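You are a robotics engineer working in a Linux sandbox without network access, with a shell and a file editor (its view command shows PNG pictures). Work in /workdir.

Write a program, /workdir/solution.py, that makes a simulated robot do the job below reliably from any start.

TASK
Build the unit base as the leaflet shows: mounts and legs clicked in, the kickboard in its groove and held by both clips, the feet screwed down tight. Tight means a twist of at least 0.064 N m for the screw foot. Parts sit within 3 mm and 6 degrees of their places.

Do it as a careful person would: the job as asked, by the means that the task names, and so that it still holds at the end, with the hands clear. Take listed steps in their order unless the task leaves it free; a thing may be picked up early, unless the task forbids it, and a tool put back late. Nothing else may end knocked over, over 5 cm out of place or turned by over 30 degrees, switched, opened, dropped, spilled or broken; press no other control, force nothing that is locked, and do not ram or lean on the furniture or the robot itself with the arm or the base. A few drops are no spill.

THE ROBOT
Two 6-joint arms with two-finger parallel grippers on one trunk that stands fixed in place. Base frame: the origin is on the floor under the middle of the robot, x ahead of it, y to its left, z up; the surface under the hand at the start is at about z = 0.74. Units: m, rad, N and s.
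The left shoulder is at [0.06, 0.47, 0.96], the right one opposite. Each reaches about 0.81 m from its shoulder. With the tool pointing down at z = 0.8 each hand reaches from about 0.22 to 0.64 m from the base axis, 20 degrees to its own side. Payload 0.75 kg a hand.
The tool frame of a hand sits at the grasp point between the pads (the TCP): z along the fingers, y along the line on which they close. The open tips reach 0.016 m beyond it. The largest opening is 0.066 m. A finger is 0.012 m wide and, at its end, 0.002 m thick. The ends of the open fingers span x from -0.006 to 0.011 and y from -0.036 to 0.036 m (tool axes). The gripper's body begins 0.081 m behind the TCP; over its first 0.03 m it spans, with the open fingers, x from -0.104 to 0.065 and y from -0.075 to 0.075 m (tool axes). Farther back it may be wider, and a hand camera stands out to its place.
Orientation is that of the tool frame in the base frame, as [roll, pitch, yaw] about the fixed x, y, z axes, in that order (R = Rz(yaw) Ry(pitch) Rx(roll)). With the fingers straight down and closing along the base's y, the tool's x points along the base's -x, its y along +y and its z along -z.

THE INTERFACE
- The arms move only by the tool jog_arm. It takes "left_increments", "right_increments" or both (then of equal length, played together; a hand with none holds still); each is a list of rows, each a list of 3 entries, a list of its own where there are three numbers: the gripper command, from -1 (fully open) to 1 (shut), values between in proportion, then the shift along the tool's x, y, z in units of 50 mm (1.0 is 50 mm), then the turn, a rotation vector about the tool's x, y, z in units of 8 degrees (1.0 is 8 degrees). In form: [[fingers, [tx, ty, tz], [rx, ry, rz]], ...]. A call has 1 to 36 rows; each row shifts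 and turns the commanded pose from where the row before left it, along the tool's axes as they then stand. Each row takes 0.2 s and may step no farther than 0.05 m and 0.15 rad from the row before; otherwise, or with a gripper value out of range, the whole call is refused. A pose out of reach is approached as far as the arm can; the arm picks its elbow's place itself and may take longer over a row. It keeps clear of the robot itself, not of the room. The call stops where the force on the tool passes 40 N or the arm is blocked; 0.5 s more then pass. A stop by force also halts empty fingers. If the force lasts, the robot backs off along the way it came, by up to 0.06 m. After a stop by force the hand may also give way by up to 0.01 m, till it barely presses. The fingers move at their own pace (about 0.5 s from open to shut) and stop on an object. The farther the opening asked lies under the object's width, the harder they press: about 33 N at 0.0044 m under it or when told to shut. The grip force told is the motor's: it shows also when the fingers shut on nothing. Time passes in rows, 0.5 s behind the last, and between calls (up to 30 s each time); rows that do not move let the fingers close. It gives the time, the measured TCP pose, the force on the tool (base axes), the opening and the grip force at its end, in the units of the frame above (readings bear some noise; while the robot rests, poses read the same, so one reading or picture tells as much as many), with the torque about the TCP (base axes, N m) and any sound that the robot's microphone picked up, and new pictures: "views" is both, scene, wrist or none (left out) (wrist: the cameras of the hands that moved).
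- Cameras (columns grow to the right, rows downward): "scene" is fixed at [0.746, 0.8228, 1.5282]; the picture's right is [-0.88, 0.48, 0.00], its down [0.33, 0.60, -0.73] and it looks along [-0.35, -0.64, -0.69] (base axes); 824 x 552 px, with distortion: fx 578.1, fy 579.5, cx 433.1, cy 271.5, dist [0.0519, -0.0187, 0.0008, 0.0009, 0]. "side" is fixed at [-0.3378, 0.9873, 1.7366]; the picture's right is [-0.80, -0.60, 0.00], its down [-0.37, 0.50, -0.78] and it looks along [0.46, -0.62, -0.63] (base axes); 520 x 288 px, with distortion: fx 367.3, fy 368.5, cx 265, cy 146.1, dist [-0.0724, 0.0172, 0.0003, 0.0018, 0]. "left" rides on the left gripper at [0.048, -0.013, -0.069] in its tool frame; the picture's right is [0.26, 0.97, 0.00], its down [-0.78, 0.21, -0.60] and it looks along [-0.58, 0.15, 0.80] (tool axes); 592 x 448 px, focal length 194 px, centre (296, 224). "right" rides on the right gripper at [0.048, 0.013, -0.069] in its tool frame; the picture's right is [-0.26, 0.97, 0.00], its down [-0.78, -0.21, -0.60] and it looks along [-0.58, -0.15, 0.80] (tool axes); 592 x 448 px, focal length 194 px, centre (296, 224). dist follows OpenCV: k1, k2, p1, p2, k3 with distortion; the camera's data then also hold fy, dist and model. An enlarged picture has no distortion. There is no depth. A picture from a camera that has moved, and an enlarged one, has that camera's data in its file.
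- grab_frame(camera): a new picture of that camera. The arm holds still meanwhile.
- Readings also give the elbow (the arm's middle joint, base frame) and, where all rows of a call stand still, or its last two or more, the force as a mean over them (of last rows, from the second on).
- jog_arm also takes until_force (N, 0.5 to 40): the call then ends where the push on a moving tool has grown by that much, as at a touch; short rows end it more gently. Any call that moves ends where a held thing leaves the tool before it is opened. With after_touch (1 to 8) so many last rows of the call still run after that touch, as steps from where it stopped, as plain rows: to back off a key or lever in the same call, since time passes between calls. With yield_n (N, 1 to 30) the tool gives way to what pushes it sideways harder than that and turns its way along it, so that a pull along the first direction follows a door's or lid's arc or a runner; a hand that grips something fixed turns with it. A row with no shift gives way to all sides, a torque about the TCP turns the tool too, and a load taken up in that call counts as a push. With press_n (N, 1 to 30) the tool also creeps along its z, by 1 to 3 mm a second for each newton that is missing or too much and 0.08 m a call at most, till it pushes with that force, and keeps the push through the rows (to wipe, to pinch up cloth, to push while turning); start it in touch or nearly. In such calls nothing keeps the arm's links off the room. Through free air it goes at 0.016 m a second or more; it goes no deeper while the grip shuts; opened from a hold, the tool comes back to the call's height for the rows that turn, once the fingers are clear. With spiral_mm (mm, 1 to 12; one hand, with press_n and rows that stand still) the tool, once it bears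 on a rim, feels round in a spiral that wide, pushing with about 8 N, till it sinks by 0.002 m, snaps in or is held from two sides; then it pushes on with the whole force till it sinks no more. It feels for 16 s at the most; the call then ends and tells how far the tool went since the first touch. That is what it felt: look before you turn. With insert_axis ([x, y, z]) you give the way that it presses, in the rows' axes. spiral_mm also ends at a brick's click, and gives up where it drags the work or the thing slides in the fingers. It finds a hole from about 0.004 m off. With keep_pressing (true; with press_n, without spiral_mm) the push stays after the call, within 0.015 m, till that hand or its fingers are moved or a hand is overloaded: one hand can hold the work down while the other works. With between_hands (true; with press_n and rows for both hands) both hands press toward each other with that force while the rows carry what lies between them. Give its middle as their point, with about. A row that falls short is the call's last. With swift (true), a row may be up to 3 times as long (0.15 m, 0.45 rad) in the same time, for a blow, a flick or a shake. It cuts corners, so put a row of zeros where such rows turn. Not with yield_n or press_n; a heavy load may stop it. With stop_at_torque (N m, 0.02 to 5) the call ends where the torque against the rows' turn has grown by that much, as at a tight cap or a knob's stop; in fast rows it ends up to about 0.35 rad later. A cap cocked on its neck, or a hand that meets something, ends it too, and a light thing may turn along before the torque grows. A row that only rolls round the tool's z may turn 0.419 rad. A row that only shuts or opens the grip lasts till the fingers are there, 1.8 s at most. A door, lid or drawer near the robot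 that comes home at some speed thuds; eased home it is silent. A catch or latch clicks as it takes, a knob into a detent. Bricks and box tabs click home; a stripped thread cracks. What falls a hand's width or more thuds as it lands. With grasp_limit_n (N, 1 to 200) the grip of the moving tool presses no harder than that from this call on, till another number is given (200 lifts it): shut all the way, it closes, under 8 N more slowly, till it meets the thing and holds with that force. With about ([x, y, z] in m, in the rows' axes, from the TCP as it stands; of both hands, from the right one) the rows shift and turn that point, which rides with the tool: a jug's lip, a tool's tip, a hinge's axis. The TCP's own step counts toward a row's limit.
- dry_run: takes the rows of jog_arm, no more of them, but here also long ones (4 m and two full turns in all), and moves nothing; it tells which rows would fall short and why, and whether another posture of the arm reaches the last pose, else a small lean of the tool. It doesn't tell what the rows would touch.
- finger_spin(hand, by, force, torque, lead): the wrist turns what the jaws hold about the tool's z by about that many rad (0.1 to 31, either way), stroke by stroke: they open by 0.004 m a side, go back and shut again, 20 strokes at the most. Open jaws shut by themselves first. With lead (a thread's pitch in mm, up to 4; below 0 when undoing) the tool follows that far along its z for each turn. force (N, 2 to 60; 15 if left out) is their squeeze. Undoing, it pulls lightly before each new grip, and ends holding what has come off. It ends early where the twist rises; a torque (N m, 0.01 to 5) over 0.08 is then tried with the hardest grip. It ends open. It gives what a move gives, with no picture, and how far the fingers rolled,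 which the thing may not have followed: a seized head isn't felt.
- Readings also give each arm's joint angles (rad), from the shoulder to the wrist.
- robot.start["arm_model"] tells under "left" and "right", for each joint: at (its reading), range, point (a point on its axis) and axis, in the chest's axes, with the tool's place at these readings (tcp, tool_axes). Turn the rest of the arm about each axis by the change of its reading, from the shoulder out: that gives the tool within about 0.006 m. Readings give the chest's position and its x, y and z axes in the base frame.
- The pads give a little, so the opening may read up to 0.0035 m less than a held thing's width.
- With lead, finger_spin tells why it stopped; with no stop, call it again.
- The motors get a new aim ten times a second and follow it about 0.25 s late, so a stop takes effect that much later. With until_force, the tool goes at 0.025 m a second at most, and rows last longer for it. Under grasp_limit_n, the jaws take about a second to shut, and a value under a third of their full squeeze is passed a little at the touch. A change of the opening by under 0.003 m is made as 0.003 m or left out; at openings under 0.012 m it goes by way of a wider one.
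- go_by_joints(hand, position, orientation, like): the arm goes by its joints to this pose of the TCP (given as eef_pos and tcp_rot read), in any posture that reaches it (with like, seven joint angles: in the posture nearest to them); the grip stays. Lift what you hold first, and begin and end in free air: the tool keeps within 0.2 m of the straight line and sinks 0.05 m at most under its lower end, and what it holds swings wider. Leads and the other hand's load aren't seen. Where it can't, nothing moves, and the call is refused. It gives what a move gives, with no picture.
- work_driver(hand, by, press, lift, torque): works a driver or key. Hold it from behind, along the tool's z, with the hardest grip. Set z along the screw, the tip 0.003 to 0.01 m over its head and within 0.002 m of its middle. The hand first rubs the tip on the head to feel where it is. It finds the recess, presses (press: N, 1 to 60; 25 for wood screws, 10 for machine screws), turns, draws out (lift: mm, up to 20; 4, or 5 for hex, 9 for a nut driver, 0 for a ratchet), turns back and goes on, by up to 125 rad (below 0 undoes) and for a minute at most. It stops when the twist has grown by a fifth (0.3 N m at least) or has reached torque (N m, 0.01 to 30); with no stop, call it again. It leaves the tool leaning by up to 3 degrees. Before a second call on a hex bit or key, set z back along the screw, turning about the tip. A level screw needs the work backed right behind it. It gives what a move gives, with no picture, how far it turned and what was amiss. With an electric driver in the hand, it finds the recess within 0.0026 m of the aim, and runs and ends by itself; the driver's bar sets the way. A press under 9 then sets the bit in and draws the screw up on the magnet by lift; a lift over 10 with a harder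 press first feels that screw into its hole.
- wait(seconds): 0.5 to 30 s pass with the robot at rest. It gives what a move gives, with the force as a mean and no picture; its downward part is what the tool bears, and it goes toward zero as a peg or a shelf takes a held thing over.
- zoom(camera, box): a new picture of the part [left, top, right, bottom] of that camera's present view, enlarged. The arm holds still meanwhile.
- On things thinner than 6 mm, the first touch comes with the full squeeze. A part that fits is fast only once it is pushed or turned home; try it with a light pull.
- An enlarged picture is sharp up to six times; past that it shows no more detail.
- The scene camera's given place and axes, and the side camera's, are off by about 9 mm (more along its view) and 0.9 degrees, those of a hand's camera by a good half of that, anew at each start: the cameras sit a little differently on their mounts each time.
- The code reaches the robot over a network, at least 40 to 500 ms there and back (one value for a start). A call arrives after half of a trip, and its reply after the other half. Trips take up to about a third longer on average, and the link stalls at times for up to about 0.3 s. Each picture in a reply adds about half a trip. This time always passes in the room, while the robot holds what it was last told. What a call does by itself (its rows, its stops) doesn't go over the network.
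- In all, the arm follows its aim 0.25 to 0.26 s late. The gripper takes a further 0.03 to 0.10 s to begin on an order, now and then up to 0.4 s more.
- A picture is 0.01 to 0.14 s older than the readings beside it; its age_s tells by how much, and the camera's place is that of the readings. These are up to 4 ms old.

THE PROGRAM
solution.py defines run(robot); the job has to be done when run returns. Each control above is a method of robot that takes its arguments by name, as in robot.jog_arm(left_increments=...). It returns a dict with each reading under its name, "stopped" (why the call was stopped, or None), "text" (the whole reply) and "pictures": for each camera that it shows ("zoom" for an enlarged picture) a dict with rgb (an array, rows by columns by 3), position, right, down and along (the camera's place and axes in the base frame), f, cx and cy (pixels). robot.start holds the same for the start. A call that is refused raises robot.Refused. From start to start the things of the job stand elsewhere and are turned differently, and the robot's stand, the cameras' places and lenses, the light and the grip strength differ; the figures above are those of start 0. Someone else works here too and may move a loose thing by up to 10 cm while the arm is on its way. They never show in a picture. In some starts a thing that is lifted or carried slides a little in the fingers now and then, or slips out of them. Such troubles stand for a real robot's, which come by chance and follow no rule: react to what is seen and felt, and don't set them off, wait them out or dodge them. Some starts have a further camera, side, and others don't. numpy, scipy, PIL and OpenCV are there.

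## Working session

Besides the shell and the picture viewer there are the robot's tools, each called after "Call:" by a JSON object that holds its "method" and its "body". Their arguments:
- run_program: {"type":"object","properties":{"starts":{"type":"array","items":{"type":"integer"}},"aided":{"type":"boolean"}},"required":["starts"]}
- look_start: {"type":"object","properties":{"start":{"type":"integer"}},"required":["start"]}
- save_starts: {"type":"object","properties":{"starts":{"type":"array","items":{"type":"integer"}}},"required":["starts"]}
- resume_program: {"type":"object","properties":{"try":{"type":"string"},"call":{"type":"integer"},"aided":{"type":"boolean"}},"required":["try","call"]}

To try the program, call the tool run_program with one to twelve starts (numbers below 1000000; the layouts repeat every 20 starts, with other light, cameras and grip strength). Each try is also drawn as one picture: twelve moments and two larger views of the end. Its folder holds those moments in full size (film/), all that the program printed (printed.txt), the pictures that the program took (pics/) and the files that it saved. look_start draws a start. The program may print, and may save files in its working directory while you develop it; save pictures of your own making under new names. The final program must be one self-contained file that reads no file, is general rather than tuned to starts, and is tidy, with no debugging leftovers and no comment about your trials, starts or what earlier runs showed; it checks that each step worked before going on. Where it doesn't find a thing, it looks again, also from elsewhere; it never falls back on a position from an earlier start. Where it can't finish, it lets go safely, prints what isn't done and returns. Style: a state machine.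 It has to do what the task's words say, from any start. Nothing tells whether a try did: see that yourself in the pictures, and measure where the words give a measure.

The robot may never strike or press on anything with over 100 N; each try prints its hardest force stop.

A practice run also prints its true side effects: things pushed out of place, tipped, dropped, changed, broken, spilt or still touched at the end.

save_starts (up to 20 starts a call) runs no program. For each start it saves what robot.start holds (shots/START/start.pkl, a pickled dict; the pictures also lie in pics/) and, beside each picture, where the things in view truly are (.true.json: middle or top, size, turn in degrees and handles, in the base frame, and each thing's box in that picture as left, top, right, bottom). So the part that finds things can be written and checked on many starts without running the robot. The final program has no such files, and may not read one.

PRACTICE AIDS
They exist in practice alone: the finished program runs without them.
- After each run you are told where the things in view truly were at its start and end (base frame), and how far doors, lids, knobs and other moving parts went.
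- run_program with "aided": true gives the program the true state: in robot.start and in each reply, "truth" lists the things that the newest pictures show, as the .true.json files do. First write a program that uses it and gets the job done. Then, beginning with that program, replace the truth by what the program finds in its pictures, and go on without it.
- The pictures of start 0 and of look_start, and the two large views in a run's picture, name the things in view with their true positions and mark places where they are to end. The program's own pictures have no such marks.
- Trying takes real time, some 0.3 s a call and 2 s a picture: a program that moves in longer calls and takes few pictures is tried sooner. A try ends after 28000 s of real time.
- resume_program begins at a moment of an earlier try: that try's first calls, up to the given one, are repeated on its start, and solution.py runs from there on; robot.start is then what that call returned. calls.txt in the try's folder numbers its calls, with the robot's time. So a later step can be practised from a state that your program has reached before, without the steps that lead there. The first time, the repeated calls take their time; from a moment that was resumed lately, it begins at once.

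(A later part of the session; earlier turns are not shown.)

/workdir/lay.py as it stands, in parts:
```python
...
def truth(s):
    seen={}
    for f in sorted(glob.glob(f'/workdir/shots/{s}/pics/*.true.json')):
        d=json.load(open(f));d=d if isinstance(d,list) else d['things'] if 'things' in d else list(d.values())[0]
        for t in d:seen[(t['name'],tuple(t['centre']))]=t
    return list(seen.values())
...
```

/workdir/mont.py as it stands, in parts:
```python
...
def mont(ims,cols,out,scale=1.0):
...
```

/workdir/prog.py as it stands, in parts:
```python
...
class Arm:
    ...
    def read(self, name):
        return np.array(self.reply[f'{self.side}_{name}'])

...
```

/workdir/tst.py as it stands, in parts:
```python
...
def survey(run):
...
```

```bash
cd /workdir; cat src/a_head.py src/b_parts.py src/c_arm.py
```

```text
"""Builds the unit base: mounts, legs, kickboard, clips and feet, in the leaflet's order.

The program is a state machine (class Builder). It calibrates both arms on the floor board,
finds the parts with the hand cameras, and brings each part to its seat, by way of the board
where one grasp cannot do it. Poses are 4 x 4 matrices in the base frame; units are m, rad, N.
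"""
import itertools
from dataclasses import dataclass

import cv2
import numpy as np
from numpy.linalg import inv, norm
from scipy import ndimage
from scipy.optimize import least_squares
from scipy.spatial.transform import Rotation


class Trouble(Exception):
    """A step did not work out; the robot has to let go and look again."""


# ---------------------------------------------------------------------------------- geometry

X, Y, Z = np.eye(3)


def at(x=0.0, y=0.0, z=0.0):
    """A translation, or an array of them."""
    p = np.stack(np.broadcast_arrays(x, y, z), -1)
    pose = np.zeros(p.shape[:-1] + (4, 4)) + np.eye(4)
    pose[..., :3, 3] = p
    return pose


def about(axis, angle):
    """A turn about a coordinate axis, or an array of them."""
    pose = np.zeros(np.shape(angle) + (4, 4)) + np.eye(4)
    i, j = (axis + 1) % 3, (axis + 2) % 3
    pose[..., i, i] = pose[..., j, j] = np.cos(angle)
    pose[..., j, i] = np.sin(angle)
    pose[..., i, j] = -np.sin(angle)
    return pose


def rx(angle):
    return about(0, angle)


def ry(angle):
    return about(1, angle)


def rz(angle):
    return about(2, angle)


def pose_of(step):
    """The pose for a shift and a rotation vector."""
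    pose = at(*step[:3])
    pose[:3, :3] = Rotation.from_rotvec(step[3:6]).as_matrix()
    return pose


def step_of(pose):
    """The shift and the rotation vector of a pose."""
    return np.r_[pose[:3, 3], Rotation.from_matrix(pose[:3, :3]).as_rotvec()]


def place(pose, points):
    """Points (n x 3) carried by a pose or by an array of poses."""
    return np.asarray(points) @ pose[..., :3, :3].swapaxes(-1, -2) + pose[..., None, :3, 3]


def spot(pose, point=(0.0, 0.0, 0.0)):
    """One point carried by a pose or by an array of poses."""
    return place(pose, [point])[..., 0, :]


def unit(v):
    return v / np.maximum(norm(v, axis=-1, keepdims=True), 1e-12)


def yaw_of(pose):
    return np.arctan2(pose[1, 0], pose[0, 0])


def tilt_of(pose):
    return np.arccos(np.clip(pose[..., 2, 2], -1, 1))


def straight(start, end, stride):
    """Poses on the straight way between two poses, without the first."""
    step = step_of(inv(start) @ end)
    count = int(max(norm(step[:3]), 0.2 * norm(step[3:])) / stride) + 1
    return np.array([start @ pose_of(step * k / count) for k in range(1, count + 1)])


def lattice(*axes):
    """All combinations of the values along each axis, one in each row."""
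    return np.array(list(itertools.product(*axes)), float)


# ------------------------------------------------------------------------------------- parts

TABLE = 0.74
FLOOR_HALF = np.array([0.15, 0.14])
FLOOR_THICKNESS = 0.018
GROOVE = (-0.1208, -0.1033)
HOLES = lattice((-0.1, 0.1), (-0.068, 0.09))
HOLE_RADIUS = 0.0075
PAD = (0.003, 0.0, 0.006)


def lathe(*rings):
    """Corners of a convex turned shape, from (radius, height) pairs in mm."""
    angle = np.arange(48) * np.pi / 24
    return np.concatenate([np.c_[r * np.cos(angle), r * np.sin(angle), np.full(48, z)]
                           for r, z in rings]) / 1000


def block(xs, ys, zs):
    """Corners of a box, from its limits in mm."""
    return lattice(xs, ys, zs) / 1000


@dataclass(eq=False)
class Kind:
    """A kind of part. Its frame lies at the end that goes down, with z along its axis."""
    name: str
    colour: str
    pieces: list        # convex pieces that make up its shape
    grip_height: float  # where along z the pads take it
    grip_width: float
    opening: float      # how far the jaws open to take it
    entry: float        # how far it goes down from the rim of its seat
    round: bool = True

    def __post_init__(self):
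        self.corners = np.concatenate(self.pieces)
        self.middle = np.array([0.0, 0.0, self.corners[:, 2].max() / 2])


RAILS = [block((x - 13, x + 13), (8, 16), (45, 82)) for x in (-100, 100)]
FLOOR_BLOCK = block((-150, 150), (-140, 140), (-18, 0))
MOUNT = Kind('mount', 'black', [lathe((7, 0), (7, 10)), lathe((28, 10.5), (28, 14), (27, 15)),
                                lathe((20.5, 15), (20.5, 35))], 0.028, 0.041, 0.060, 0.0105)
LEG = Kind('leg', 'black', [lathe((15, 0), (16, 1), (16, 20)), lathe((18, 20), (18, 52)),
                            lathe((16, 52), (16, 84), (15, 85))], 0.069, 0.032, 0.052, 0.020)
KICKBOARD = Kind('kickboard', 'green', [block((x, x + 30), (-8, 8), (0, 88))
                                        for x in range(-150, 150, 30)],
                 0.068, 0.016, 0.036, 0.005, round=False)
CLIP = Kind('clip', 'orange', [lathe((20.5, 0), (20.5, 16)), block((-3, 3), (-33, -19), (0, 16)),
                               block((-8.7, 8.7), (-35, -32), (0, 16))],
            0.0125, 0.041, 0.058, 0.033, round=False)
FOOT = Kind('foot', 'grey', [lathe((9, 0), (10.3, 2), (10.3, 20)), lathe((24.8, 20), (24.8, 36))],
            0.029, 0.0495, 0.066, 0.0085)
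KINDS = (MOUNT, LEG, KICKBOARD, CLIP, FOOT)
FOOT_TIGHT = 0.0695
FOOT_PITCH = 0.004


@dataclass(eq=False)
class Part:
    """A loose part and where it was last seen."""
    kind: Kind
    pose: np.ndarray
    failures: int = 0


@dataclass(eq=False)
class Seat:
    """A place for a part, in the frame of the floor board's upper face."""
    kind: Kind
    local: np.ndarray
    filled: bool = False
    done: bool = False


def make_seats():
    """All seats, in the order of the leaflet's steps."""
    return ([Seat(MOUNT, at(x, y, -0.0105)) for x, y in HOLES]
            + [Seat(LEG, at(x, y, 0.0045)) for x, y in HOLES]
            + [Seat(KICKBOARD, at(0.0, np.mean(GROOVE), -0.005))]
            + [Seat(CLIP, at(x, y, 0.0565)) for x, y in HOLES if y < 0]
            + [Seat(FOOT, at(x, y, 0.081)) for x, y in HOLES])


def solids_of(kind, pose):
    """The convex solids that a part takes up."""
    return [place(pose, piece) for piece in kind.pieces + (RAILS if kind is KICKBOARD else [])]


# -------------------------------------------------------------------------------------- arms

UPPER_ARM, BEND = np.hypot(0.3, 0.05955), np.arctan2(0.05955, 0.3)
FOREARM, HAND = 0.3, 0.1997
FULL_OPENING = 0.066
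JOINT_LOW = np.array([-2.0, -0.9, 0.50, -2.0, 0.28, -2.9])
JOINT_HIGH = np.array([2.0, 1.19, 2.75, 2.0, 2.08, 2.9])
STIFFNESS = np.array([100.0, 300.0, 300.0, 50.0, 100.0, 50.0])
RUN_UP = np.array([0.02, 0.035, 0.028, 0.02, 0.02, 0.02])


class Arm:
    """One soft arm. Its commands make up for sag, joint friction and the force it exerts."""

    def __init__(self, robot, side):
        self.robot, self.side = robot, side
        self.sign = 1 if side == 'left' else -1
        self.shoulder = np.array([0.06, 0.47 * self.sign, 0.96])
        self.reply = robot.start
        self.offsets = np.zeros(6)
        self.eye = self.nominal_eye = self._nominal_eye()
        self.white = np.ones(3)
        self.sag = np.array([0.0, -0.015, -0.007, 0.0, 0.0, 0.0])
        self.slack = np.array([0.005, 0.012, 0.007, 0.003, 0.003, 0.004])
        self.bearing = np.zeros(6)
        self.force = np.zeros(3)
        self.opening = FULL_OPENING
        self.sounds = []
        self.command = self._read_pose()
        self.goal = self.joints()
        self.anchored = False

    def _nominal_eye(self):
        along = unit(np.array([-0.577, 0.1527 * self.sign, 0.8023]))
        right = unit(np.array([0.256 * self.sign, 0.9667, 0.0]))
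        eye = at(0.0475, -0.0126 * self.sign, -0.0689)
        eye[:3, :3] = Rotation.from_matrix(np.c_[right, np.cross(along, right), along]).as_matrix()
        return eye

    # Kinematics

    def elbow(self, q):
        return (at(*self.shoulder) @ rz(q[..., 0]) @ ry(q[..., 1] + BEND) @ at(z=UPPER_ARM)
                @ ry(q[..., 2] - BEND - np.pi / 2))

    def forward(self, q):
        return (self.elbow(q) @ at(FOREARM) @ rx(q[..., 3]) @ ry(q[..., 4]) @ rx(q[..., 5])
                @ at(HAND) @ ry(np.pi / 2))

    def jacobian(self, q):
        tool = self.forward(q)
        steps = [step_of(inv(tool) @ moved) for moved in self.forward(q + 1e-5 * np.eye(6))]
        return np.kron(np.eye(2), tool[:3, :3]) @ np.transpose(steps) / 1e-5

    def tool_at(self, q):
        """Where the tool truly is when the joints read q."""
        return self.forward(q + self.offsets)

    def joints_for(self, tool):
        """The joint readings that bring the tool to a pose, or to each of many."""
        wrist = tool[..., :3, 3] - HAND * tool[..., :3, 2] - self.shoulder
        out, up = norm(wrist[..., :2], axis=-1), wrist[..., 2]
        span = np.hypot(out, up)
        cosine = (UPPER_ARM ** 2 + span ** 2 - FOREARM ** 2) / (2 * UPPER_ARM * span)
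        raised = np.arctan2(out, up) - np.arccos(np.clip(cosine, -1, 1))
        pitch = np.arctan2(UPPER_ARM * np.cos(raised) - up, out - UPPER_ARM * np.sin(raised))
        heading = np.arctan2(wrist[..., 1], wrist[..., 0])
        rest = ry(-pitch) @ rz(-heading) @ tool @ ry(-np.pi / 2)
        return np.stack([heading, raised - BEND, pitch + np.pi / 2 - raised + BEND,
                         np.arctan2(rest[..., 1, 0], -rest[..., 2, 0]),
                         np.arccos(np.clip(rest[..., 0, 0], -1, 1)),
                         np.arctan2(rest[..., 0, 1], rest[..., 0, 2])], -1) - self.offsets

    @staticmethod
    def strain(q):
        """A cost for postures near full stretch or a straight wrist; infinite out of range."""
        cost = (6 * np.maximum(0.9 - q[..., 2], 0) ** 2 + 6 * np.maximum(0.6 - q[..., 4], 0) ** 2
                + 0.1 * q[..., 3] ** 2 + 0.02 * q[..., 5] ** 2)
        return np.where(((q >= JOINT_LOW) & (q <= JOINT_HIGH)).all(-1), cost, np.inf)

    def facing(self, point, lean=0.0, sway=0.0, roll=0.0):
        """A tool pose at a point: fingers down, then leaning outward, sideways, and rolled."""
        heading = np.arctan2(*(point - self.shoulder)[1::-1])
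        return at(*point) @ rz(heading) @ ry(np.pi - lean) @ rx(sway) @ rz(roll)

    # Readings

    def read(self, name):
        return np.array(self.reply[f'{self.side}_{name}'])

    def _read_pose(self):
        turn = Rotation.from_euler('xyz', self.read('tcp_rot')).as_rotvec()
        return pose_of(np.r_[self.read('eef_pos'), turn])

    def joints(self):
        """The joint readings, refined by the finer reading of the tool's pose."""
        q = np.delete(self.read('joint angles'), 2)
        q[[0, 3, 5]] *= -self.sign
        tool = self.forward(q)
        miss = np.kron(np.eye(2), tool[:3, :3]) @ step_of(inv(tool) @ self._read_pose())
        weight = np.diag([1, 1, 1, 0.3, 0.3, 0.3])
        slope = weight @ self.jacobian(q)
        return q + np.linalg.solve(slope.T @ slope + 0.01 * np.eye(6), slope.T @ weight @ miss)

    def tool(self):
        return self.tool_at(self.joints())

    def holds(self, width):
        return abs(self.read('width') + 0.001 - width) < 0.0035

    # Commands

    def _take(self, reply):
        self.reply = reply
        self.sounds += [line for line in reply['text'].splitlines() if line.startswith('heard')]
        if reply['stopped']:
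            self.command, self.goal = self._read_pose(), self.joints()
            self.force, self.anchored = np.zeros(3), False
            raise Trouble(f'{self.side} arm: {reply["stopped"]}')

    def _play(self, commands, **options):
        """Sends joint commands, one row each, or more where the step is long."""
        grip, rows = 1 - 2 * self.opening / FULL_OPENING, []
        for target in self.forward(np.array(commands)):
            for pose in straight(self.command, target, 0.029):
                step = step_of(inv(self.command) @ pose)
                rows.append([grip, (step[:3] / 0.05).tolist(), (np.degrees(step[3:]) / 8).tolist()])
                self.command = pose
        for first in range(0, len(rows), 36):
            self._take(self.robot.jog_arm(**{f'{self.side}_increments': rows[first:first + 36]},
                                          **options))

    def _torque(self, q, force):
        slope = self.jacobian(q + self.offsets)
        lever = self.tool_at(q)[:3, :3] @ PAD
        return slope.T @ np.r_[force, np.cross(lever, force)]

    def _aim(self, q):
        """The command under which the joints come to rest at q."""
        give = self._torque(q, self.force) / STIFFNESS if self.force.any() else 0.0
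        return q + self.sag + self.slack * self.bearing + give

    def anchor(self):
        """Makes the commanded pose known again; the hand has to be in free air."""
        if not self.anchored:
            self.goal, self.bearing = self.joints(), np.zeros(6)
            self.command = self.forward(self._aim(self.goal))
            turn = Rotation.from_matrix(self.command[:3, :3]).as_euler('xyz')
            try:
                self._take(self.robot.go_by_joints(
                    hand=self.side, position=spot(self.command).tolist(), orientation=turn.tolist(),
                    like=self.read('joint angles').tolist()))
                self.anchored = True
            except self.robot.Refused:
                self.command = self._read_pose()

    def follow(self, path):
        """Moves along joint positions, taking up the slack of each joint that turns back."""
        commands = []
        for q in path:
            before = self.bearing
            self.bearing = np.clip(before + (q - self.goal) / 0.001, -1, 1)
            if abs(self.bearing - before).max() > 0.9:
                commands.append(self._aim(self.goal) - 0.15 * self.slack * self.bearing)
            commands.append(self._aim(q))
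            self.goal = q
        self._play(commands)

    def slide(self, tool, stride=0.004):
        """Moves the tool straight to a pose."""
        path = self.joints_for(straight(self.tool_at(self.goal), tool, stride))
        if ((path < JOINT_LOW - 0.13) | (path > JOINT_HIGH + 0.13)).any():
            raise Trouble(f'{self.side} arm: out of reach')
        self.follow(path)

    def settle(self, tool, onward, tolerance, point=PAD):
        """Comes to a pose from the side that suits the next move, till a point is right."""
        self.goal = self.joints_for(tool)
        if ((self.goal < JOINT_LOW - 0.1) | (self.goal > JOINT_HIGH + 0.1)).any():
            self.goal = self.joints()
            raise Trouble(f'{self.side} arm: out of reach')
        ahead = self.joints_for(at(*(0.01 * onward)) @ tool)
        self.bearing = np.where(ahead >= self.goal, 1.0, -1.0)
        for gain in (1.0, 0.8, 0.6, 0.6, 0.6, 0.6, 0.6, 0.0):
            aim = self._aim(self.goal)
            self._play([aim - k * self.bearing * RUN_UP for k in (1.2, 1, 0.5, 0.25, 0.1, 0)])
            miss = spot(tool, point) - spot(self.tool(), point)
            if norm(miss - 0.6 * (miss @ onward) * onward) < tolerance:
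                return
            if norm(miss) > 0.03:
                break
            self.sag = self.sag + gain * (self.goal - self.joints())
        if norm(miss) > 0.006:
            self.anchored = False
            raise Trouble(f'{self.side} arm: does not come to its aim')

    def push(self, force):
        """Exerts a force from where the tool now is; a force of zero lets it relax."""
        self.goal, self.force = self.joints(), np.array(force, float)
        self.bearing = np.tanh(self._torque(self.goal, self.force) / STIFFNESS / 0.002)
        self._play([self._aim(self.goal)] * 3)

    def rest(self):
        self._play([self._aim(self.goal)])

    def set_jaws(self, opening, limit=200):
        self.opening = opening
        self._play([self._aim(self.goal)], grasp_limit_n=limit)
        self.rest()

    def measure_play(self):
        """Swings all joints a little to find their sag and the slack that friction leaves."""
        way, lags = np.array([1, 1, -1, 1, 1, 1]), []
        for start, end in ((0, 0.04), (0.04, 0)) * 3:
            commands = [self.goal + self.sag + k * way for k in np.linspace(start, end, 6)[1:]]
            self._play(commands)
            lags.append(commands[-1] - self.joints())
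        forth, back = np.mean(lags[2::2], 0), np.mean(lags[1::2], 0)
        self.slack = np.clip((forth - back) / 2 * way, 0.002, 0.02)
        self.sag, self.bearing = (forth + back) / 2, -way
```

```bash
cd /workdir; cat src/d_space.py src/e_view.py
```

```text
# -------------------------------------------------------------------------------- free space

CELL = 0.0025
GRID_LOW, GRID_SHAPE = np.array([-0.1, -0.9]), (440, 720)
GRID = GRID_LOW + CELL * np.stack(np.indices(GRID_SHAPE), -1)


def fill_hull(image, points, value=1):
    """Paints the convex hull of (column, row) points."""
    corners = np.round(np.clip(points, -8000, 8000) * 16).astype(np.int32)
    cv2.fillConvexPoly(image, cv2.convexHull(corners), value, shift=4)
    return image


def grown(image, radius):
    size = 2 * int(round(radius)) + 1
    return cv2.dilate(image, cv2.getStructuringElement(cv2.MORPH_ELLIPSE, (size, size)))


def footprint(points):
    """The grid cells under the convex hull of some points."""
    cells = (points[:, 1::-1] - GRID_LOW[::-1]) / CELL
    return fill_hull(np.zeros(GRID_SHAPE, np.uint8), cells) > 0


def bare_ground():
    """Heights of the table and of the robot's own stand."""
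    heights = np.full(GRID_SHAPE, TABLE, np.float32)
    heights[GRID[..., 0] < 0.175] = 0.835
    heights[np.hypot(GRID[..., 0] - 0.06, abs(GRID[..., 1]) - 0.47) < 0.075] = 1.0
    return heights


def finger_points(opening):
    """Points on the two fingers, in the tool frame."""
    points = []
    for back in (0, 4, 9, 15, 22, 31, 42, 55, 70):
        half, thick = 5 + 0.29 * back, 2.5 + 0.48 * back
        points += [(3 + x * half, side * (500 * opening + y * thick), 15.5 - back)
                   for x in (-1, 0, 1) for y in (0, 1) for side in (-1, 1)]
    return np.array(points) / 1000


BODY_POINTS = np.concatenate([
    block(np.linspace(-104, 65, 9), np.linspace(-75, 75, 8), [-81]),
    block((-104, -20, 65), (-75, 0, 75), [-111]),
    block((35, 55, 72), (-35, 0, 35), [-56]),
    block((-45, 45), (-45, 45), (-160, -230))])


class Space:
    """A height map of all that the hand, the forearm and a carried part have to stay above."""

    def __init__(self, ground, solids):
        self.heights = ground.copy()
        for points in solids:
            under = footprint(points)
            self.heights[under] = np.maximum(self.heights[under], points[:, 2].max())
        self.maps = {margin: grown(self.heights, margin / 1000 / CELL) for margin in (2, 7, 12, 25)}

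    def gap(self, points, margin):
        """The least height of points over all that lies within a margin (mm) beside them."""
        cells = np.round((points[..., :2] - GRID_LOW) / CELL).astype(int)
        cells = np.clip(cells, 0, np.array(GRID_SHAPE) - 1)
        return (points[..., 2] - self.maps[margin][cells[..., 0], cells[..., 1]]).min(-1)

    @staticmethod
    def _body(arm, q):
        forearm = place(arm.elbow(q + arm.offsets), block(np.linspace(60, 300, 7), (-30, 30), [0]))
        return np.concatenate([place(arm.tool_at(q), BODY_POINTS), forearm - 0.045 * Z], -2)

    def crowding(self, arm, q, opening):
        """A cost for postures that come close to things; infinite where they would touch."""
        fingers, body = place(arm.tool_at(q), finger_points(opening)), self._body(arm, q)
        cost = (0.6 * (self.gap(fingers, 7) < 0) + 0.15 * (self.gap(fingers, 12) < 0)
                + np.clip(1 - self.gap(body, 25) / 0.02, 0, 1))
        return np.where((self.gap(fingers, 2) > 0) & (self.gap(body, 12) > 0.004), cost, np.inf)

    def headroom(self, arm, q, load, margin):
        """The least height over things along a path, for the arm and for what it carries."""
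        hand = np.concatenate([finger_points(arm.opening or 0.05), load])
        return min(self.gap(place(arm.tool_at(q), hand), margin).min(),
                   self.gap(self._body(arm, q), margin).min())

    @staticmethod
    def _climb(arm, q, height):
        """The path from a posture up to a height, drawn in as far as the reach asks."""
        tool = arm.tool_at(q)
        inward = unit((arm.shoulder - spot(tool)) * [1, 1, 0])
        rise = max(height - tool[2, 3], 0)
        for pull in (0.0, 0.01, 0.02, 0.04, 0.06, 0.09, 0.12, -0.03, -0.06):
            top = at(*(rise * Z + pull * inward)) @ tool
            if np.isfinite(arm.strain(arm.joints_for(top))):
                path = np.vstack([q, arm.joints_for(straight(tool, top, 0.012))])
                if abs(np.diff(path, axis=0)).max() < 0.4:
                    return path
        return q[None]

    def route(self, arm, goal, load):
        """Three legs to a posture: up, across at the lowest clear height, and down."""
        best, best_room = None, -np.inf
        for height in np.arange(0.80, 1.13, 0.02):
            up, down = self._climb(arm, arm.goal, height), self._climb(arm, goal, height)[::-1]
            probe = arm.forward(np.linspace(up[-1], down[0], 20))
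            length = sum(max(norm(step[:3]), 0.22 * norm(step[3:]))
                         for step in map(step_of, inv(probe[:-1]) @ probe[1:]))
            across = np.linspace(up[-1], down[0], int(length / 0.012) + 2)
            room = min(self.headroom(arm, across, load, 25) - 0.025,
                       self.headroom(arm, np.vstack([up, down]), load, 2) + 0.004)
            if room > best_room + 0.002:
                best, best_room = (up, across, down), room
            if room >= 0:
                break
        return best


# ---------------------------------------------------------------------------------- pictures

FINGER = np.array([(-2, 0, 15.5), (8, 0, 15.5), (-2, 2.5, 15.5), (8, 2.5, 15.5), (-22, 0, -55),
                   (28.5, 0, -55), (-22, 36, -55), (28.5, 36, -55), (-30, 2, -72),
                   (-30, 50, -72)]) / 1000
WRIST_SIZE, WRIST_FOCUS = np.array([592, 448]), 194.5


def sample(image, pixels):
    """The image at a two-dimensional array of (column, row) places."""
    return cv2.remap(image, pixels.astype(np.float32), None, cv2.INTER_LINEAR,
                     borderMode=cv2.BORDER_REPLICATE)


def soft(x):
    """A smooth step from 0 to 1 around x = 0."""
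    return 0.5 + 0.5 * np.tanh(x / 2)


class View:
    """A picture from a hand camera, with the posture in which it was taken."""

    def __init__(self, picture, arm):
        self.arm, self.q, self.width = arm, arm.joints(), float(arm.read('width'))
        self.rgb = picture['rgb'].astype(np.float32)
        self.f, self.centre = picture['f'], np.array([picture['cx'], picture['cy']]) - 0.5
        self.size = np.array(self.rgb.shape[1::-1])
        self.update()

    def update(self):
        """Takes over the arm's present calibration."""
        self.camera = self.arm.tool_at(self.q) @ self.arm.eye
        self.to_camera = inv(self.camera)
        self.classes = None
        hidden = self.blank()
        for side in (1, -1):
            finger = (FINGER + [0, self.width / 2, 0]) * [1, side, 1]
            fill_hull(hidden, self._pixels(place(inv(self.arm.eye), finger)))
        hidden[max(int(self.centre[1] + 0.72 * self.f), 0):] = 1
        self.hidden = grown(hidden, 1 + 0.012 * self.f)

    def blank(self):
        return np.zeros(self.rgb.shape[:2], np.uint8)

    def _pixels(self, seen):
        return self.centre + self.f * seen[..., :2] / np.maximum(seen[..., 2:], 1e-3)

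    def pixels(self, points):
        return self._pixels(place(self.to_camera, points))

    def depth(self, points):
        return place(self.to_camera, points)[..., 2]

    def shows(self, points, hidden):
        """Which points lie in the picture and are not hidden."""
        pixels = self.pixels(points)
        inside = ((pixels > 3) & (pixels < self.size - 4)).all(-1) & (self.depth(points) > 0.02)
        cells = np.clip(np.round(pixels), 0, self.size - 1).astype(int)
        return inside & (hidden[cells[..., 1], cells[..., 0]] == 0)

    def cover(self, solids):
        """The pixels that convex solids cover."""
        image = self.blank()
        for points in solids:
            ahead = points[self.depth(points) > 0.01]
            if len(ahead) > 2:
                fill_hull(image, self.pixels(ahead))
        return image

    def likeness(self, colour):
        """How much each pixel looks like a colour, from 0 to 1."""
        if self.classes is None:
            self.classes = colour_classes(self)
        return self.classes[colour]


def colour_classes(view):
    rgb = cv2.GaussianBlur(view.rgb, (0, 0), 0.8) / view.arm.white + 8
    red, green, blue = np.moveaxis(np.log(rgb), -1, 0)
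    bright = red - np.percentile(red[view.hidden == 0], 75)
    warm = red - blue
    classes = {'black': soft((-0.5 - bright) / 0.1) * soft((0.25 - warm) / 0.05),
               'grey': soft((bright + 1.2) / 0.13) * soft((0.15 - warm) / 0.05),
               'orange': soft((warm - 0.75) / 0.08),
               'green': soft((green - red - 0.05) / 0.02)}
    return {name: image.astype(np.float32) for name, image in classes.items()}


def peak_along(offsets, slope, score):
    """For each row, the place of the best-scoring local maximum of slope, and its score."""
    peaks = np.zeros(slope.shape, bool)
    peaks[:, 2:-2] = (slope[:, 2:-2] >= slope[:, 1:-3]) & (slope[:, 2:-2] > slope[:, 3:-1])
    score = np.where(peaks, score, 0) * np.exp(-0.5 * (offsets / (offsets[-1] - 3)) ** 2)
    rows, best = np.arange(len(slope)), np.clip(score.argmax(1), 1, len(offsets) - 2)
    before, top, after = (slope[rows, best + k] for k in (-1, 0, 1))
    between = 0.5 * (before - after) / np.minimum(before - 2 * top + after, -1e-6)
    return offsets[best] + np.clip(between, -1, 1) * (offsets[1] - offsets[0]), score[rows, best]


def across(pixels, normals, reach):
    """Offsets along the normals of edge pixels, and the pixels there."""
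    offsets = np.arange(-reach - 4, reach + 4.01, 0.5 if reach < 12 else 1.0)
    return offsets, pixels[:, None] + offsets[:, None] * normals[:, None]


def slope_along(image, offsets, line):
    stride = offsets[1] - offsets[0]
    return np.gradient(cv2.GaussianBlur(sample(image, line), (7, 1), 0.6 / stride), stride, axis=1)


class FloorEdges:
    """The rim, the groove and the holes of the floor board's white upper face."""

    pivot = np.zeros(3)

    def __init__(self):
        x, y = FLOOR_HALF
        loops = [np.array([(-x, low), (x, low), (x, high), (-x, high)])
                 for low, high in ((GROOVE[1], y), (-y, GROOVE[0]))]
        angle = -np.arange(14) * np.pi / 7
        loops += [hole + HOLE_RADIUS * np.c_[np.cos(angle), np.sin(angle)] for hole in HOLES]
        points, ways = [], []
        for loop in loops:
            for start, end in zip(loop, np.roll(loop, -1, 0)):
                count = max(int(norm(end - start) / 0.004), 1)
                points += [start + (end - start) * (k + 0.5) / count for k in range(count)]
                ways += [unit(end - start)] * count
        self.points, self.ways = (np.pad(rows, ((0, 0), (0, 1))) for rows in (points, ways))

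    def outline(self, view, pose, hidden):
        shown = view.shows(place(pose, self.points), hidden)
        points = self.points[shown]
        pixels = view.pixels(place(pose, points))
        way = unit(view.pixels(place(pose, points + 1e-4 * self.ways[shown])) - pixels)
        return points, pixels, way[:, ::-1] * [-1, 1]

    @staticmethod
    def search(view, pixels, normals, reach, hidden):
        blue = np.ascontiguousarray(view.rgb[..., 2])
        offsets, line = across(pixels, normals, reach)
        slope = -slope_along(blue, offsets, line)
        inner, outer = (sample(blue, line + k * normals[:, None]) for k in (-2.5, 2.5))
        white = np.percentile(inner.max(1), 70)
        fits = (inner > 0.55 * white) & (outer < 0.8 * inner) & (sample(hidden, line) == 0)
        shift, score = peak_along(offsets, slope, slope * fits)
        return shift, score > 0.03 * white


class PartEdges:
    """The silhouette of a part against whatever has another colour."""

    def __init__(self, kind):
        self.kind, self.pivot = kind, np.array([0.0, 0.0, kind.grip_height])

    def outline(self, view, pose, hidden):
        points, normals = [np.zeros((0, 3))], [np.zeros((0, 2))]
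        for piece in self.kind.pieces:
            depth, pixels = view.depth(place(pose, piece)), view.pixels(place(pose, piece))
            if depth.min() < 0.012:
                continue
            hull = cv2.convexHull(pixels.astype(np.float32), returnPoints=False)[:, 0]
            start, end = hull, np.roll(hull, -1)
            sides = pixels[end] - pixels[start]
            run = np.r_[0, np.cumsum(norm(sides, axis=1))]
            marks = np.arange(0, run[-1], np.clip(run[-1] / 80, 2, 5))
            side = np.searchsorted(run, marks, 'right') - 1
            share = (marks - run[side]) / np.diff(run)[side]
            start, end = start[side], end[side]
            share = share * depth[start] / (share * depth[start] + (1 - share) * depth[end])
            points.append(piece[start] + share[:, None] * (piece[end] - piece[start]))
            normals.append(unit(sides[side])[:, ::-1] * [1, -1])
        points, normals = np.concatenate(points), np.concatenate(normals)
        pixels = view.pixels(place(pose, points))
        body = view.cover(place(pose, piece) for piece in self.kind.pieces)
        beyond = np.clip(np.round(pixels + 2.5 * normals), 0, view.size - 1).astype(int)
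        keep = view.shows(place(pose, points), hidden) & (body[beyond[:, 1], beyond[:, 0]] == 0)
        return points[keep], pixels[keep], normals[keep]

    def search(self, view, pixels, normals, reach, hidden):
        offsets, line = across(pixels, normals, reach)
        slope = norm(slope_along(view.rgb, offsets, line), axis=2)
        likeness = view.likeness(self.kind.colour)
        inner, outer = (sample(likeness, line + k * normals[:, None]) for k in (-2.5, 2.5))
        score = np.sqrt(slope) * inner * (1.15 - outer) * (sample(hidden, line) == 0)
        shift, score = peak_along(offsets, slope, score)
        return shift, score > 0.25


@dataclass
class Fit:
    pose: np.ndarray
    matched: int = 0
    share: float = 0.0


def fit_edges(model, views, guess, spread, reaches, masks=None):
    """Moves a model from a guess till its edges lie on those in the pictures.

    spread: how far off the guess may be, in its own axes. reaches: how far (mm) edges are
    sought in each round. masks: the pixels to leave out, for each view.
    """
    pivot, prior = at(*model.pivot), 1 / np.asarray(spread) ** 2
    nudges = pivot @ np.array([pose_of(step) for step in 1e-5 * np.eye(6)]) @ inv(pivot)
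    pose = guess
    for reach in reaches:
        pairs, expected = [], 0
        for view, hidden in zip(views, masks or [view.hidden for view in views]):
            points, pixels, normals = model.outline(view, pose, hidden)
            if len(points) > 4:
                scale = 1000 * view.depth(place(pose, points)) / view.f
                shift, found = model.search(view, pixels, normals,
                                            max(2.0, round(reach / np.median(scale))), hidden)
                targets = pixels + shift[:, None] * normals
                pairs.append((view, points[found], targets[found], normals[found], scale[found]))
                expected += len(points)
        if sum(len(pair[1]) for pair in pairs) < 12:
            return Fit(guess)

        def misses(poses):
            return np.concatenate([((targets - view.pixels(place(poses, points))) * normals).sum(-1)
                                   * scale for view, points, targets, normals, scale in pairs], -1)

        pixel, bloom = np.concatenate([pair[4] for pair in pairs]), 0.0
        for power in (1, 1, 2, 2):
            miss = misses(pose)
            slope = np.vstack([(miss - misses(pose @ nudges)) / 1e-5, pixel])
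            miss = miss - bloom * pixel
            weight = (1 + (miss / np.maximum(reach / 3, 0.7 * pixel)) ** 2) ** -power
            weight *= min(1, 60 / len(miss)) / (0.12 + 0.25 * pixel + 0.03 * reach) ** 2
            stiff = np.r_[prior, 1 / 0.25 ** 2]
            strayed = np.r_[step_of(inv(guess @ pivot) @ pose @ pivot), bloom]
            step = np.linalg.solve(slope * weight @ slope.T + np.diag(stiff),
                                   slope * weight @ miss - stiff * strayed)
            pose, bloom = pose @ pivot @ pose_of(step) @ inv(pivot), bloom + step[6]
    matched = int((abs(misses(pose) - bloom * pixel) < 0.35 + 0.6 * pixel).sum())
    return Fit(pose, matched, matched / expected)


FLOOR_EDGES = FloorEdges()
FLOOR_TOP = TABLE + FLOOR_THICKNESS
FREE = [0.03] * 3 + [0.1] * 3


def seen_from_above(view, image, height, stride=2):
    """An image laid on the level plane at a height, and which cells of it the view shows."""
    cells = GRID[::stride, ::stride]
    points = np.dstack([cells, np.full(cells.shape[:2], height)])
    return sample(image, view.pixels(points)), view.shows(points, view.hidden)


def fit_floor_widely(view, guesses):
    fits = [fit_edges(FLOOR_EDGES, [view], guess, FREE, (36, 24, 15, 9, 6, 4, 3))
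            for guess in guesses]
    return max(fits, key=lambda fit: fit.matched)


def find_floor(view):
    """Looks for the floor board anywhere in a view."""
    blue = np.ascontiguousarray(view.rgb[..., 2])
    level, shown = seen_from_above(view, blue, FLOOR_TOP)
    white = np.clip((level / np.percentile(level[shown], 98) - 0.65) / 0.1, -1, 1) * shown
    cells = 2 * CELL * (np.stack(np.indices((101, 101)), -1) - 50)
    peaks = []
    for yaw in np.radians(np.arange(0, 90, 7.5)):
        outside = abs(cells @ rz(yaw)[:2, :2]).max(-1) - FLOOR_HALF.mean()
        stamp = np.where(outside < 0, 1.0, -1.5 * (outside < 0.03))
        score = cv2.filter2D(white.astype(np.float32), -1, stamp, borderType=cv2.BORDER_CONSTANT)
        row, column = np.unravel_index(score.argmax(), score.shape)
        peaks.append((score.max(), yaw, *GRID[2 * row, 2 * column]))
    return fit_floor_widely(view, [at(x, y, FLOOR_TOP) @ rz(yaw + quarter * np.pi / 2)
                                   for _, yaw, x, y in sorted(peaks)[-2:] for quarter in range(4)])


def calibrate(arms, sightings, floor):
    """Finds joint offsets, camera mounts and the floor's pose from (view, floor in camera) pairs.

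    Returns the floor's pose and how far (mm) each sighting lies from it.
    """
    spread = np.tile([0.015] * 3 + [0.05] * 3 + [0.006] * 3 + [0.005] * 3, len(arms))
    level = at(*floor[:2, 3], FLOOR_TOP) @ rz(yaw_of(floor))

    def adopt(x):
        for arm, own in zip(arms, x[4:].reshape(-1, 12)):
            arm.offsets, arm.eye = own[:6], arm.nominal_eye @ pose_of(own[6:])
        return level @ at(*x[:3]) @ rz(x[3])

    def misses(x):
        pose = adopt(x)
        steps = [step_of(inv(view.arm.tool_at(view.q) @ view.arm.eye @ seen) @ pose)
                 for view, seen in sightings]
        return np.r_[np.ravel(steps / np.array([0.0005] * 3 + [0.002] * 3)),
                     x[:4] / [0.05, 0.05, 0.004, 0.1], x[4:] / spread]

    result = least_squares(misses, np.zeros(4 + len(spread)), loss='soft_l1', x_scale=0.01)
    return adopt(result.x), norm(result.fun[:6 * len(sightings)].reshape(-1, 6), axis=1) / 2
```

```bash
cd /workdir; cat src/h_robot.py src/k_builder.py; cat solution.py; cat build.py tst.py lay.py mont.py
```

```text
# ------------------------------------------------------------------------ moving and looking

TABLE_POINTS = lattice(np.arange(0.2, 0.82, 0.03), np.arange(-0.75, 0.76, 0.03), [TABLE + 0.02])
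NOTHING = np.zeros((0, 3))


class Workplace:
    """The arms, what is known of the things on the table, and the ways to move and look."""

    def __init__(self, robot):
        self.robot = robot
        self.arms = [Arm(robot, 'left'), Arm(robot, 'right')]
        self.active = None
        self.random = np.random.default_rng(0)
        self.floor = None
        self.seats, self.parts = make_seats(), []
        self.ground = np.maximum(bare_ground(), np.where(GRID[..., 0] < 0.58, 0.86, 0.94))
        self.ground = self.ground.astype(np.float32)

    def seat_pose(self, seat):
        pose = self.floor @ seat.local
        if seat.kind is FOOT and seat.done:
            pose = pose @ at(z=FOOT_TIGHT - seat.local[2, 3])
        return pose

    def things(self, without=()):
        """Kind and pose of each seated or loose part."""
        return ([(seat.kind, self.seat_pose(seat)) for seat in self.seats
                 if seat.filled and seat not in without]
                + [(part.kind, part.pose) for part in self.parts if part not in without])

    def space(self, without=()):
        solids = [] if self.floor is None else [place(self.floor, FLOOR_BLOCK)]
        for kind, pose in self.things(without):
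            solids += solids_of(kind, pose)
        return Space(self.ground, solids)

    def travel(self, arm, goal, load=NOTHING):
        """Brings an arm to a posture, over everything, once the other arm has made room."""
        if self.active not in (arm, None):
            self.park(self.active)
        self.active = arm
        arm.force = np.zeros(3)
        up, across, down = self.space().route(arm, goal, load)
        if len(up) > 2:
            arm.follow(up[1:])
        arm.anchor()
        arm.follow(np.vstack([across[::2], across[-1]]))
        if len(down) > 2:
            arm.follow(down[1:])

    def park(self, arm):
        self.active = arm
        self.travel(arm, arm.joints_for(arm.facing(np.array([0.36, 0.53 * arm.sign, 1.04]))))
        self.active = None

    def view(self, arm):
        return View(self.robot.grab_frame(camera=arm.side)['pictures'][arm.side], arm)

    def close_up(self, arm, points):
        """An enlarged picture of some points."""
        seen = place(inv(arm.tool() @ arm.eye), points)
        pixels = WRIST_SIZE / 2 + WRIST_FOCUS * seen[:, :2] / np.maximum(seen[:, 2:], 0.02)
        low, high = np.clip([pixels.min(0) - 18, pixels.max(0) + 18], 0, WRIST_SIZE)
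        half = WRIST_SIZE / 2 * np.clip(((high - low) / WRIST_SIZE).max(), 0.2, 1)
        middle = np.clip((low + high) / 2, half, WRIST_SIZE - half)
        box = np.r_[middle - half, middle + half].tolist()
        return View(self.robot.zoom(camera=arm.side, box=box)['pictures']['zoom'], arm)

    def viewpoints(self, arm, targets, count, least=0.0):
        """Postures, unlike each other, from which the hand camera shows the targets."""
        draws = self.random.uniform([0.22, -0.08, 0.92, -0.4, -0.4, -1.7],
                                    [0.66, 0.62, 1.06, 0.6, 0.4, 1.7], (900, 6))
        draws[:, 1] *= arm.sign
        postures = arm.joints_for(np.array([arm.facing(draw[:3], *draw[3:]) for draw in draws]))
        space, probe = self.space(), self.view(arm)
        postures = np.array([q for q in postures[arm.strain(postures) < 0.4]
                             if space.headroom(arm, q[None], NOTHING, 25) > 0.04])
        cameras = arm.tool_at(postures) @ arm.eye
        shown = np.array([probe.shows(place(probe.camera @ inv(camera), targets), probe.hidden)
                          for camera in cameras])
        distance = norm(targets - spot(cameras)[:, None], axis=2)
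        worth = shown * np.minimum(0.36 / distance, 1) ** 3 * (shown.mean(1)[:, None] >= least)
        traits = np.c_[spot(cameras) / 0.25, postures[:, 3:] / 2.5]
        need, novelty, chosen = np.ones(len(targets)), np.ones(len(postures)), []
        for _ in range(count):
            best = (np.sqrt(worth @ need) * novelty).argmax()
            chosen.append(postures[best])
            need = need * (1 - 0.5 * worth[best])
            novelty = np.minimum(novelty, norm(traits - traits[best], axis=1))
        return sorted(chosen, key=lambda q: q[0] * arm.sign)

    def views(self, arm, targets, count, least=0.0):
        """Goes to viewpoints one after the other and yields the picture from each."""
        if arm.opening < FULL_OPENING:
            arm.set_jaws(FULL_OPENING)
        for q in self.viewpoints(arm, targets, count, least):
            self.travel(arm, q)
            arm.rest()
            yield self.view(arm)


# ------------------------------------------------------------------------- the state machine

def floor_is_sure(fit):
    return fit.matched >= 200 and fit.share >= 0.75


class Builder(Workplace):

    def make_ready(self):
        """Parks both arms and gets to know their joints."""
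        for arm in self.arms:
            self.park(arm)
            arm.measure_play()
        return self.find_floor

    def find_floor(self):
        """Looks for the floor board, first in the middle of the table and then all over it."""
        for reach in (0.2, 0.35, 0.8):
            targets = TABLE_POINTS[norm(TABLE_POINTS[:, :2] - (0.43, 0), axis=1) < reach]
            for arm in self.arms:
                for view in self.views(arm, targets, 3):
                    fit = find_floor(view)
                    if floor_is_sure(fit):
                        self.floor = at(*fit.pose[:2, 3], FLOOR_TOP) @ rz(yaw_of(fit.pose))
                        return self.calibrate
        raise Trouble('the floor board is not to be seen')

    def calibrate(self):
        """Views the floor board from many postures to learn where hands and cameras truly are."""
        sightings = []
        for arm in self.arms:
            first = len(sightings)
            for view in self.views(arm, place(self.floor, FLOOR_EDGES.points), 13, least=0.6):
                fit = fit_floor_widely(view, [self.floor])
                if not floor_is_sure(fit):
                    fit = find_floor(view)
                if floor_is_sure(fit):
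                    sightings.append((view, view.to_camera @ fit.pose))
                    self.floor, misses = calibrate(self.arms, sightings, self.floor)
            if len(sightings) - first < 8:
                raise Trouble('too few clear views of the floor board')
        if np.percentile(misses, 85) > 2.5:
            raise Trouble('the views of the floor board disagree')
        self.sightings, self.misses = sightings, misses
        return self.survey

    def survey(self):
        self.pictures = []
        for arm in self.arms[::-1]:
            self.pictures += self.views(arm, TABLE_POINTS[TABLE_POINTS[:, 1] * arm.sign > -0.1], 10)
        return None
import sys; sys.path.insert(0,'/workdir')
from prog import *
import pickle
def run(robot):
    b=Builder(robot);s=b.make_ready
    while s: s=s()
    d=dict(floor=b.floor,arms={a.side:{k:getattr(a,k) for k in('offsets','eye','sag','slack')} for a in b.arms},
      views=[dict(rgb=v.rgb.astype(np.uint8),q=v.q,width=v.width,f=v.f,centre=v.centre,side=v.arm.side,seen=t) for v,t in b.sightings+[(v,None) for v in b.pictures]])
    pickle.dump(d,open('survey.pkl','wb'))
    print(len(b.sightings),np.percentile(b.misses,[50,85,100]).round(2),(spot(b.floor)*1e3).round(1),np.degrees(yaw_of(b.floor)).round(1))
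import glob,sys
src=''.join(open(f).read() for f in sorted(glob.glob('/workdir/src/*.py')))
open('/workdir/prog.py','w').write(src)
if 'final' in sys.argv: open('/workdir/solution.py','w').write(src)
from prog import *
import pickle,time,lay
np.set_printoptions(precision=2,suppress=True,linewidth=170)
class R:pass
def start(s):
    r=R();r.start=pickle.load(open(f'/workdir/shots/{s}/start.pkl','rb'));return r
def draw(v,model,T,im=None,col=(0,255,0),hidden=None):
    if im is None:
        im=np.ascontiguousarray(255*(v.rgb[:,:,::-1]/255)**.8).astype(np.uint8);cv2.drawContours(im,cv2.findContours(v.hidden if hidden is None else hidden,1,1)[0],-1,(255,100,0),1)
    if model is not None:
        for u in model.outline(v,T,v.hidden if hidden is None else hidden)[1]:cv2.circle(im,tuple(np.round(u).astype(int)),1,col,-1)
    return im
def survey(run):
    import glob
    p=glob.glob(f'/workdir/runs/{run:03d}_*')[0];s=int(p.split('start')[-1]);d=pickle.load(open(p+'/survey.pkl','rb'))
    b=Builder(start(s%20));b.floor=d['floor'];arms={a.side:a for a in b.arms}
    for n,a in arms.items():a.__dict__.update(d['arms'][n])
    vs=[]
    for e in d['views']:
        v=View.__new__(View);v.__dict__.update(e);v.rgb=e['rgb'].astype(np.float32);v.arm=arms[e['side']];v.size=np.array(v.rgb.shape[1::-1]);v.update();vs.append(v)
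    return b,vs,s
import json,glob,pickle,numpy as np
def truth(s):
    seen={}
    for f in sorted(glob.glob(f'/workdir/shots/{s}/pics/*.true.json')):
        d=json.load(open(f));d=d if isinstance(d,list) else d['things'] if 'things' in d else list(d.values())[0]
        for t in d:seen[(t['name'],tuple(t['centre']))]=t
    return list(seen.values())
if __name__=='__main__':
  for s in range(20):
    st=pickle.load(open(f'shots/{s}/start.pkl','rb'));T=truth(s)
    b=[t for t in T if t['name']=='unit floor'][0]
    legs=[t for t in T if t['name']=='unit leg']
    f=lambda t:'(%d,%d,%d y%d t%d)'%(*(np.array(t['centre'])*1e3),t['yaw'],t['tilt'])
    print(s,len(T),st['chest position'],'' if np.allclose(st['chest axes'],np.eye(3)) else st['chest axes'],f(b),'L',*map(f,legs))
import sys,cv2,numpy as np
def mont(ims,cols,out,scale=1.0):
    ims=[cv2.imread(i) if isinstance(i,str) else i for i in ims]
    ims=[cv2.resize(i,None,fx=scale,fy=scale,interpolation=cv2.INTER_AREA if scale<1 else cv2.INTER_CUBIC) for i in ims]
    h=max(i.shape[0] for i in ims);w=max(i.shape[1] for i in ims)
    rows=(len(ims)+cols-1)//cols
    M=np.zeros((rows*h,cols*w,3),np.uint8)
    for k,i in enumerate(ims):
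        M[k//cols*h:k//cols*h+i.shape[0],k%cols*w:k%cols*w+i.shape[1]]=i
    cv2.imwrite(out,M)
if __name__=='__main__':
    mont(sys.argv[4:],int(sys.argv[2]),sys.argv[1],float(sys.argv[3]))
```

View /workdir/start0/pics/000_scene.png

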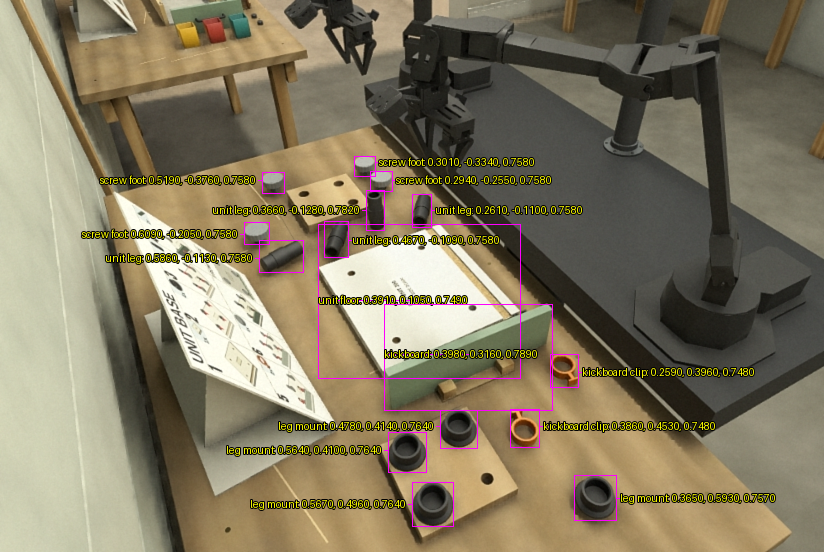

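```bash
cd /workdir; python3 - <<'E'
import re
s=open('tst.py').read()
s=s.replace("def survey(run):","def survey(n):").replace("p=glob.glob(f'/workdir/runs/{run:03d}_*')[0];","p=sorted(glob.glob(f'/workdir/runs/*_start{n}/survey.pkl'))[-1][:-11];")
open('tst.py','w').write(s)
E
python3 - <<'E'
import sys; sys.path.insert(0,'/workdir')
from tst import *
from mont import mont
b,vs,s=survey(112)
print(len(vs))
mont([v.rgb[:,:,::-1].astype(np.uint8) for v in vs[-20:]],4,'/workdir/v/a.png',0.75)
for t in lay.truth(12): print(t['name'],np.round(np.array(t['centre'])*1e3),t['yaw'],t['tilt'],np.round(np.array(t['size'])*1e3))
E
cat /workdir/runs/022_start112/printed.txt | tail -3; ls /workdir/runs/022_start112
```

```text
46
unit floor [424. 122. 749.] -89.0 0 [300. 280.  18.]
kickboard [425. 326. 789.] -177.0 0 [300.  24.  88.]
kickboard clip [298. 514. 748.] -8.0 0 [41. 56. 16.]
kickboard clip [326. 418. 748.] -63.0 0 [41. 56. 16.]
leg mount [460. 531. 764.] -88.0 0 [56. 56. 35.]
unit leg [282. -86. 758.] -166.0 90 [36. 36. 85.]
screw foot [ 581. -305.  758.] -26.0 52 [50. 50. 36.]
leg mount [463. 445. 764.] -88.0 0 [56. 56. 35.]
unit leg [ 331. -133.  758.] 3.0 90 [36. 36. 85.]
screw foot [ 607. -210.  758.] -107.0 0 [50. 50. 36.]
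leg mount [680. 350. 757.] -63.0 0 [56. 56. 35.]
unit leg [499. -95. 758.] -126.0 90 [36. 36. 85.]
screw foot [ 283. -286.  758.] 67.0 0 [50. 50. 36.]
leg mount [549. 448. 764.] -88.0 0 [56. 56. 35.]
unit leg [ 591. -133.  758.] 86.0 90 [36. 36. 85.]
screw foot [ 368. -411.  758.] -91.0 0 [50. 50. 36.]
26 [ 1.38  2.03 15.75] [421.3 125.1 755.8] -88.1
calls.txt
film
film.png
pics
printed.txt
solution.py
survey.pkl
```

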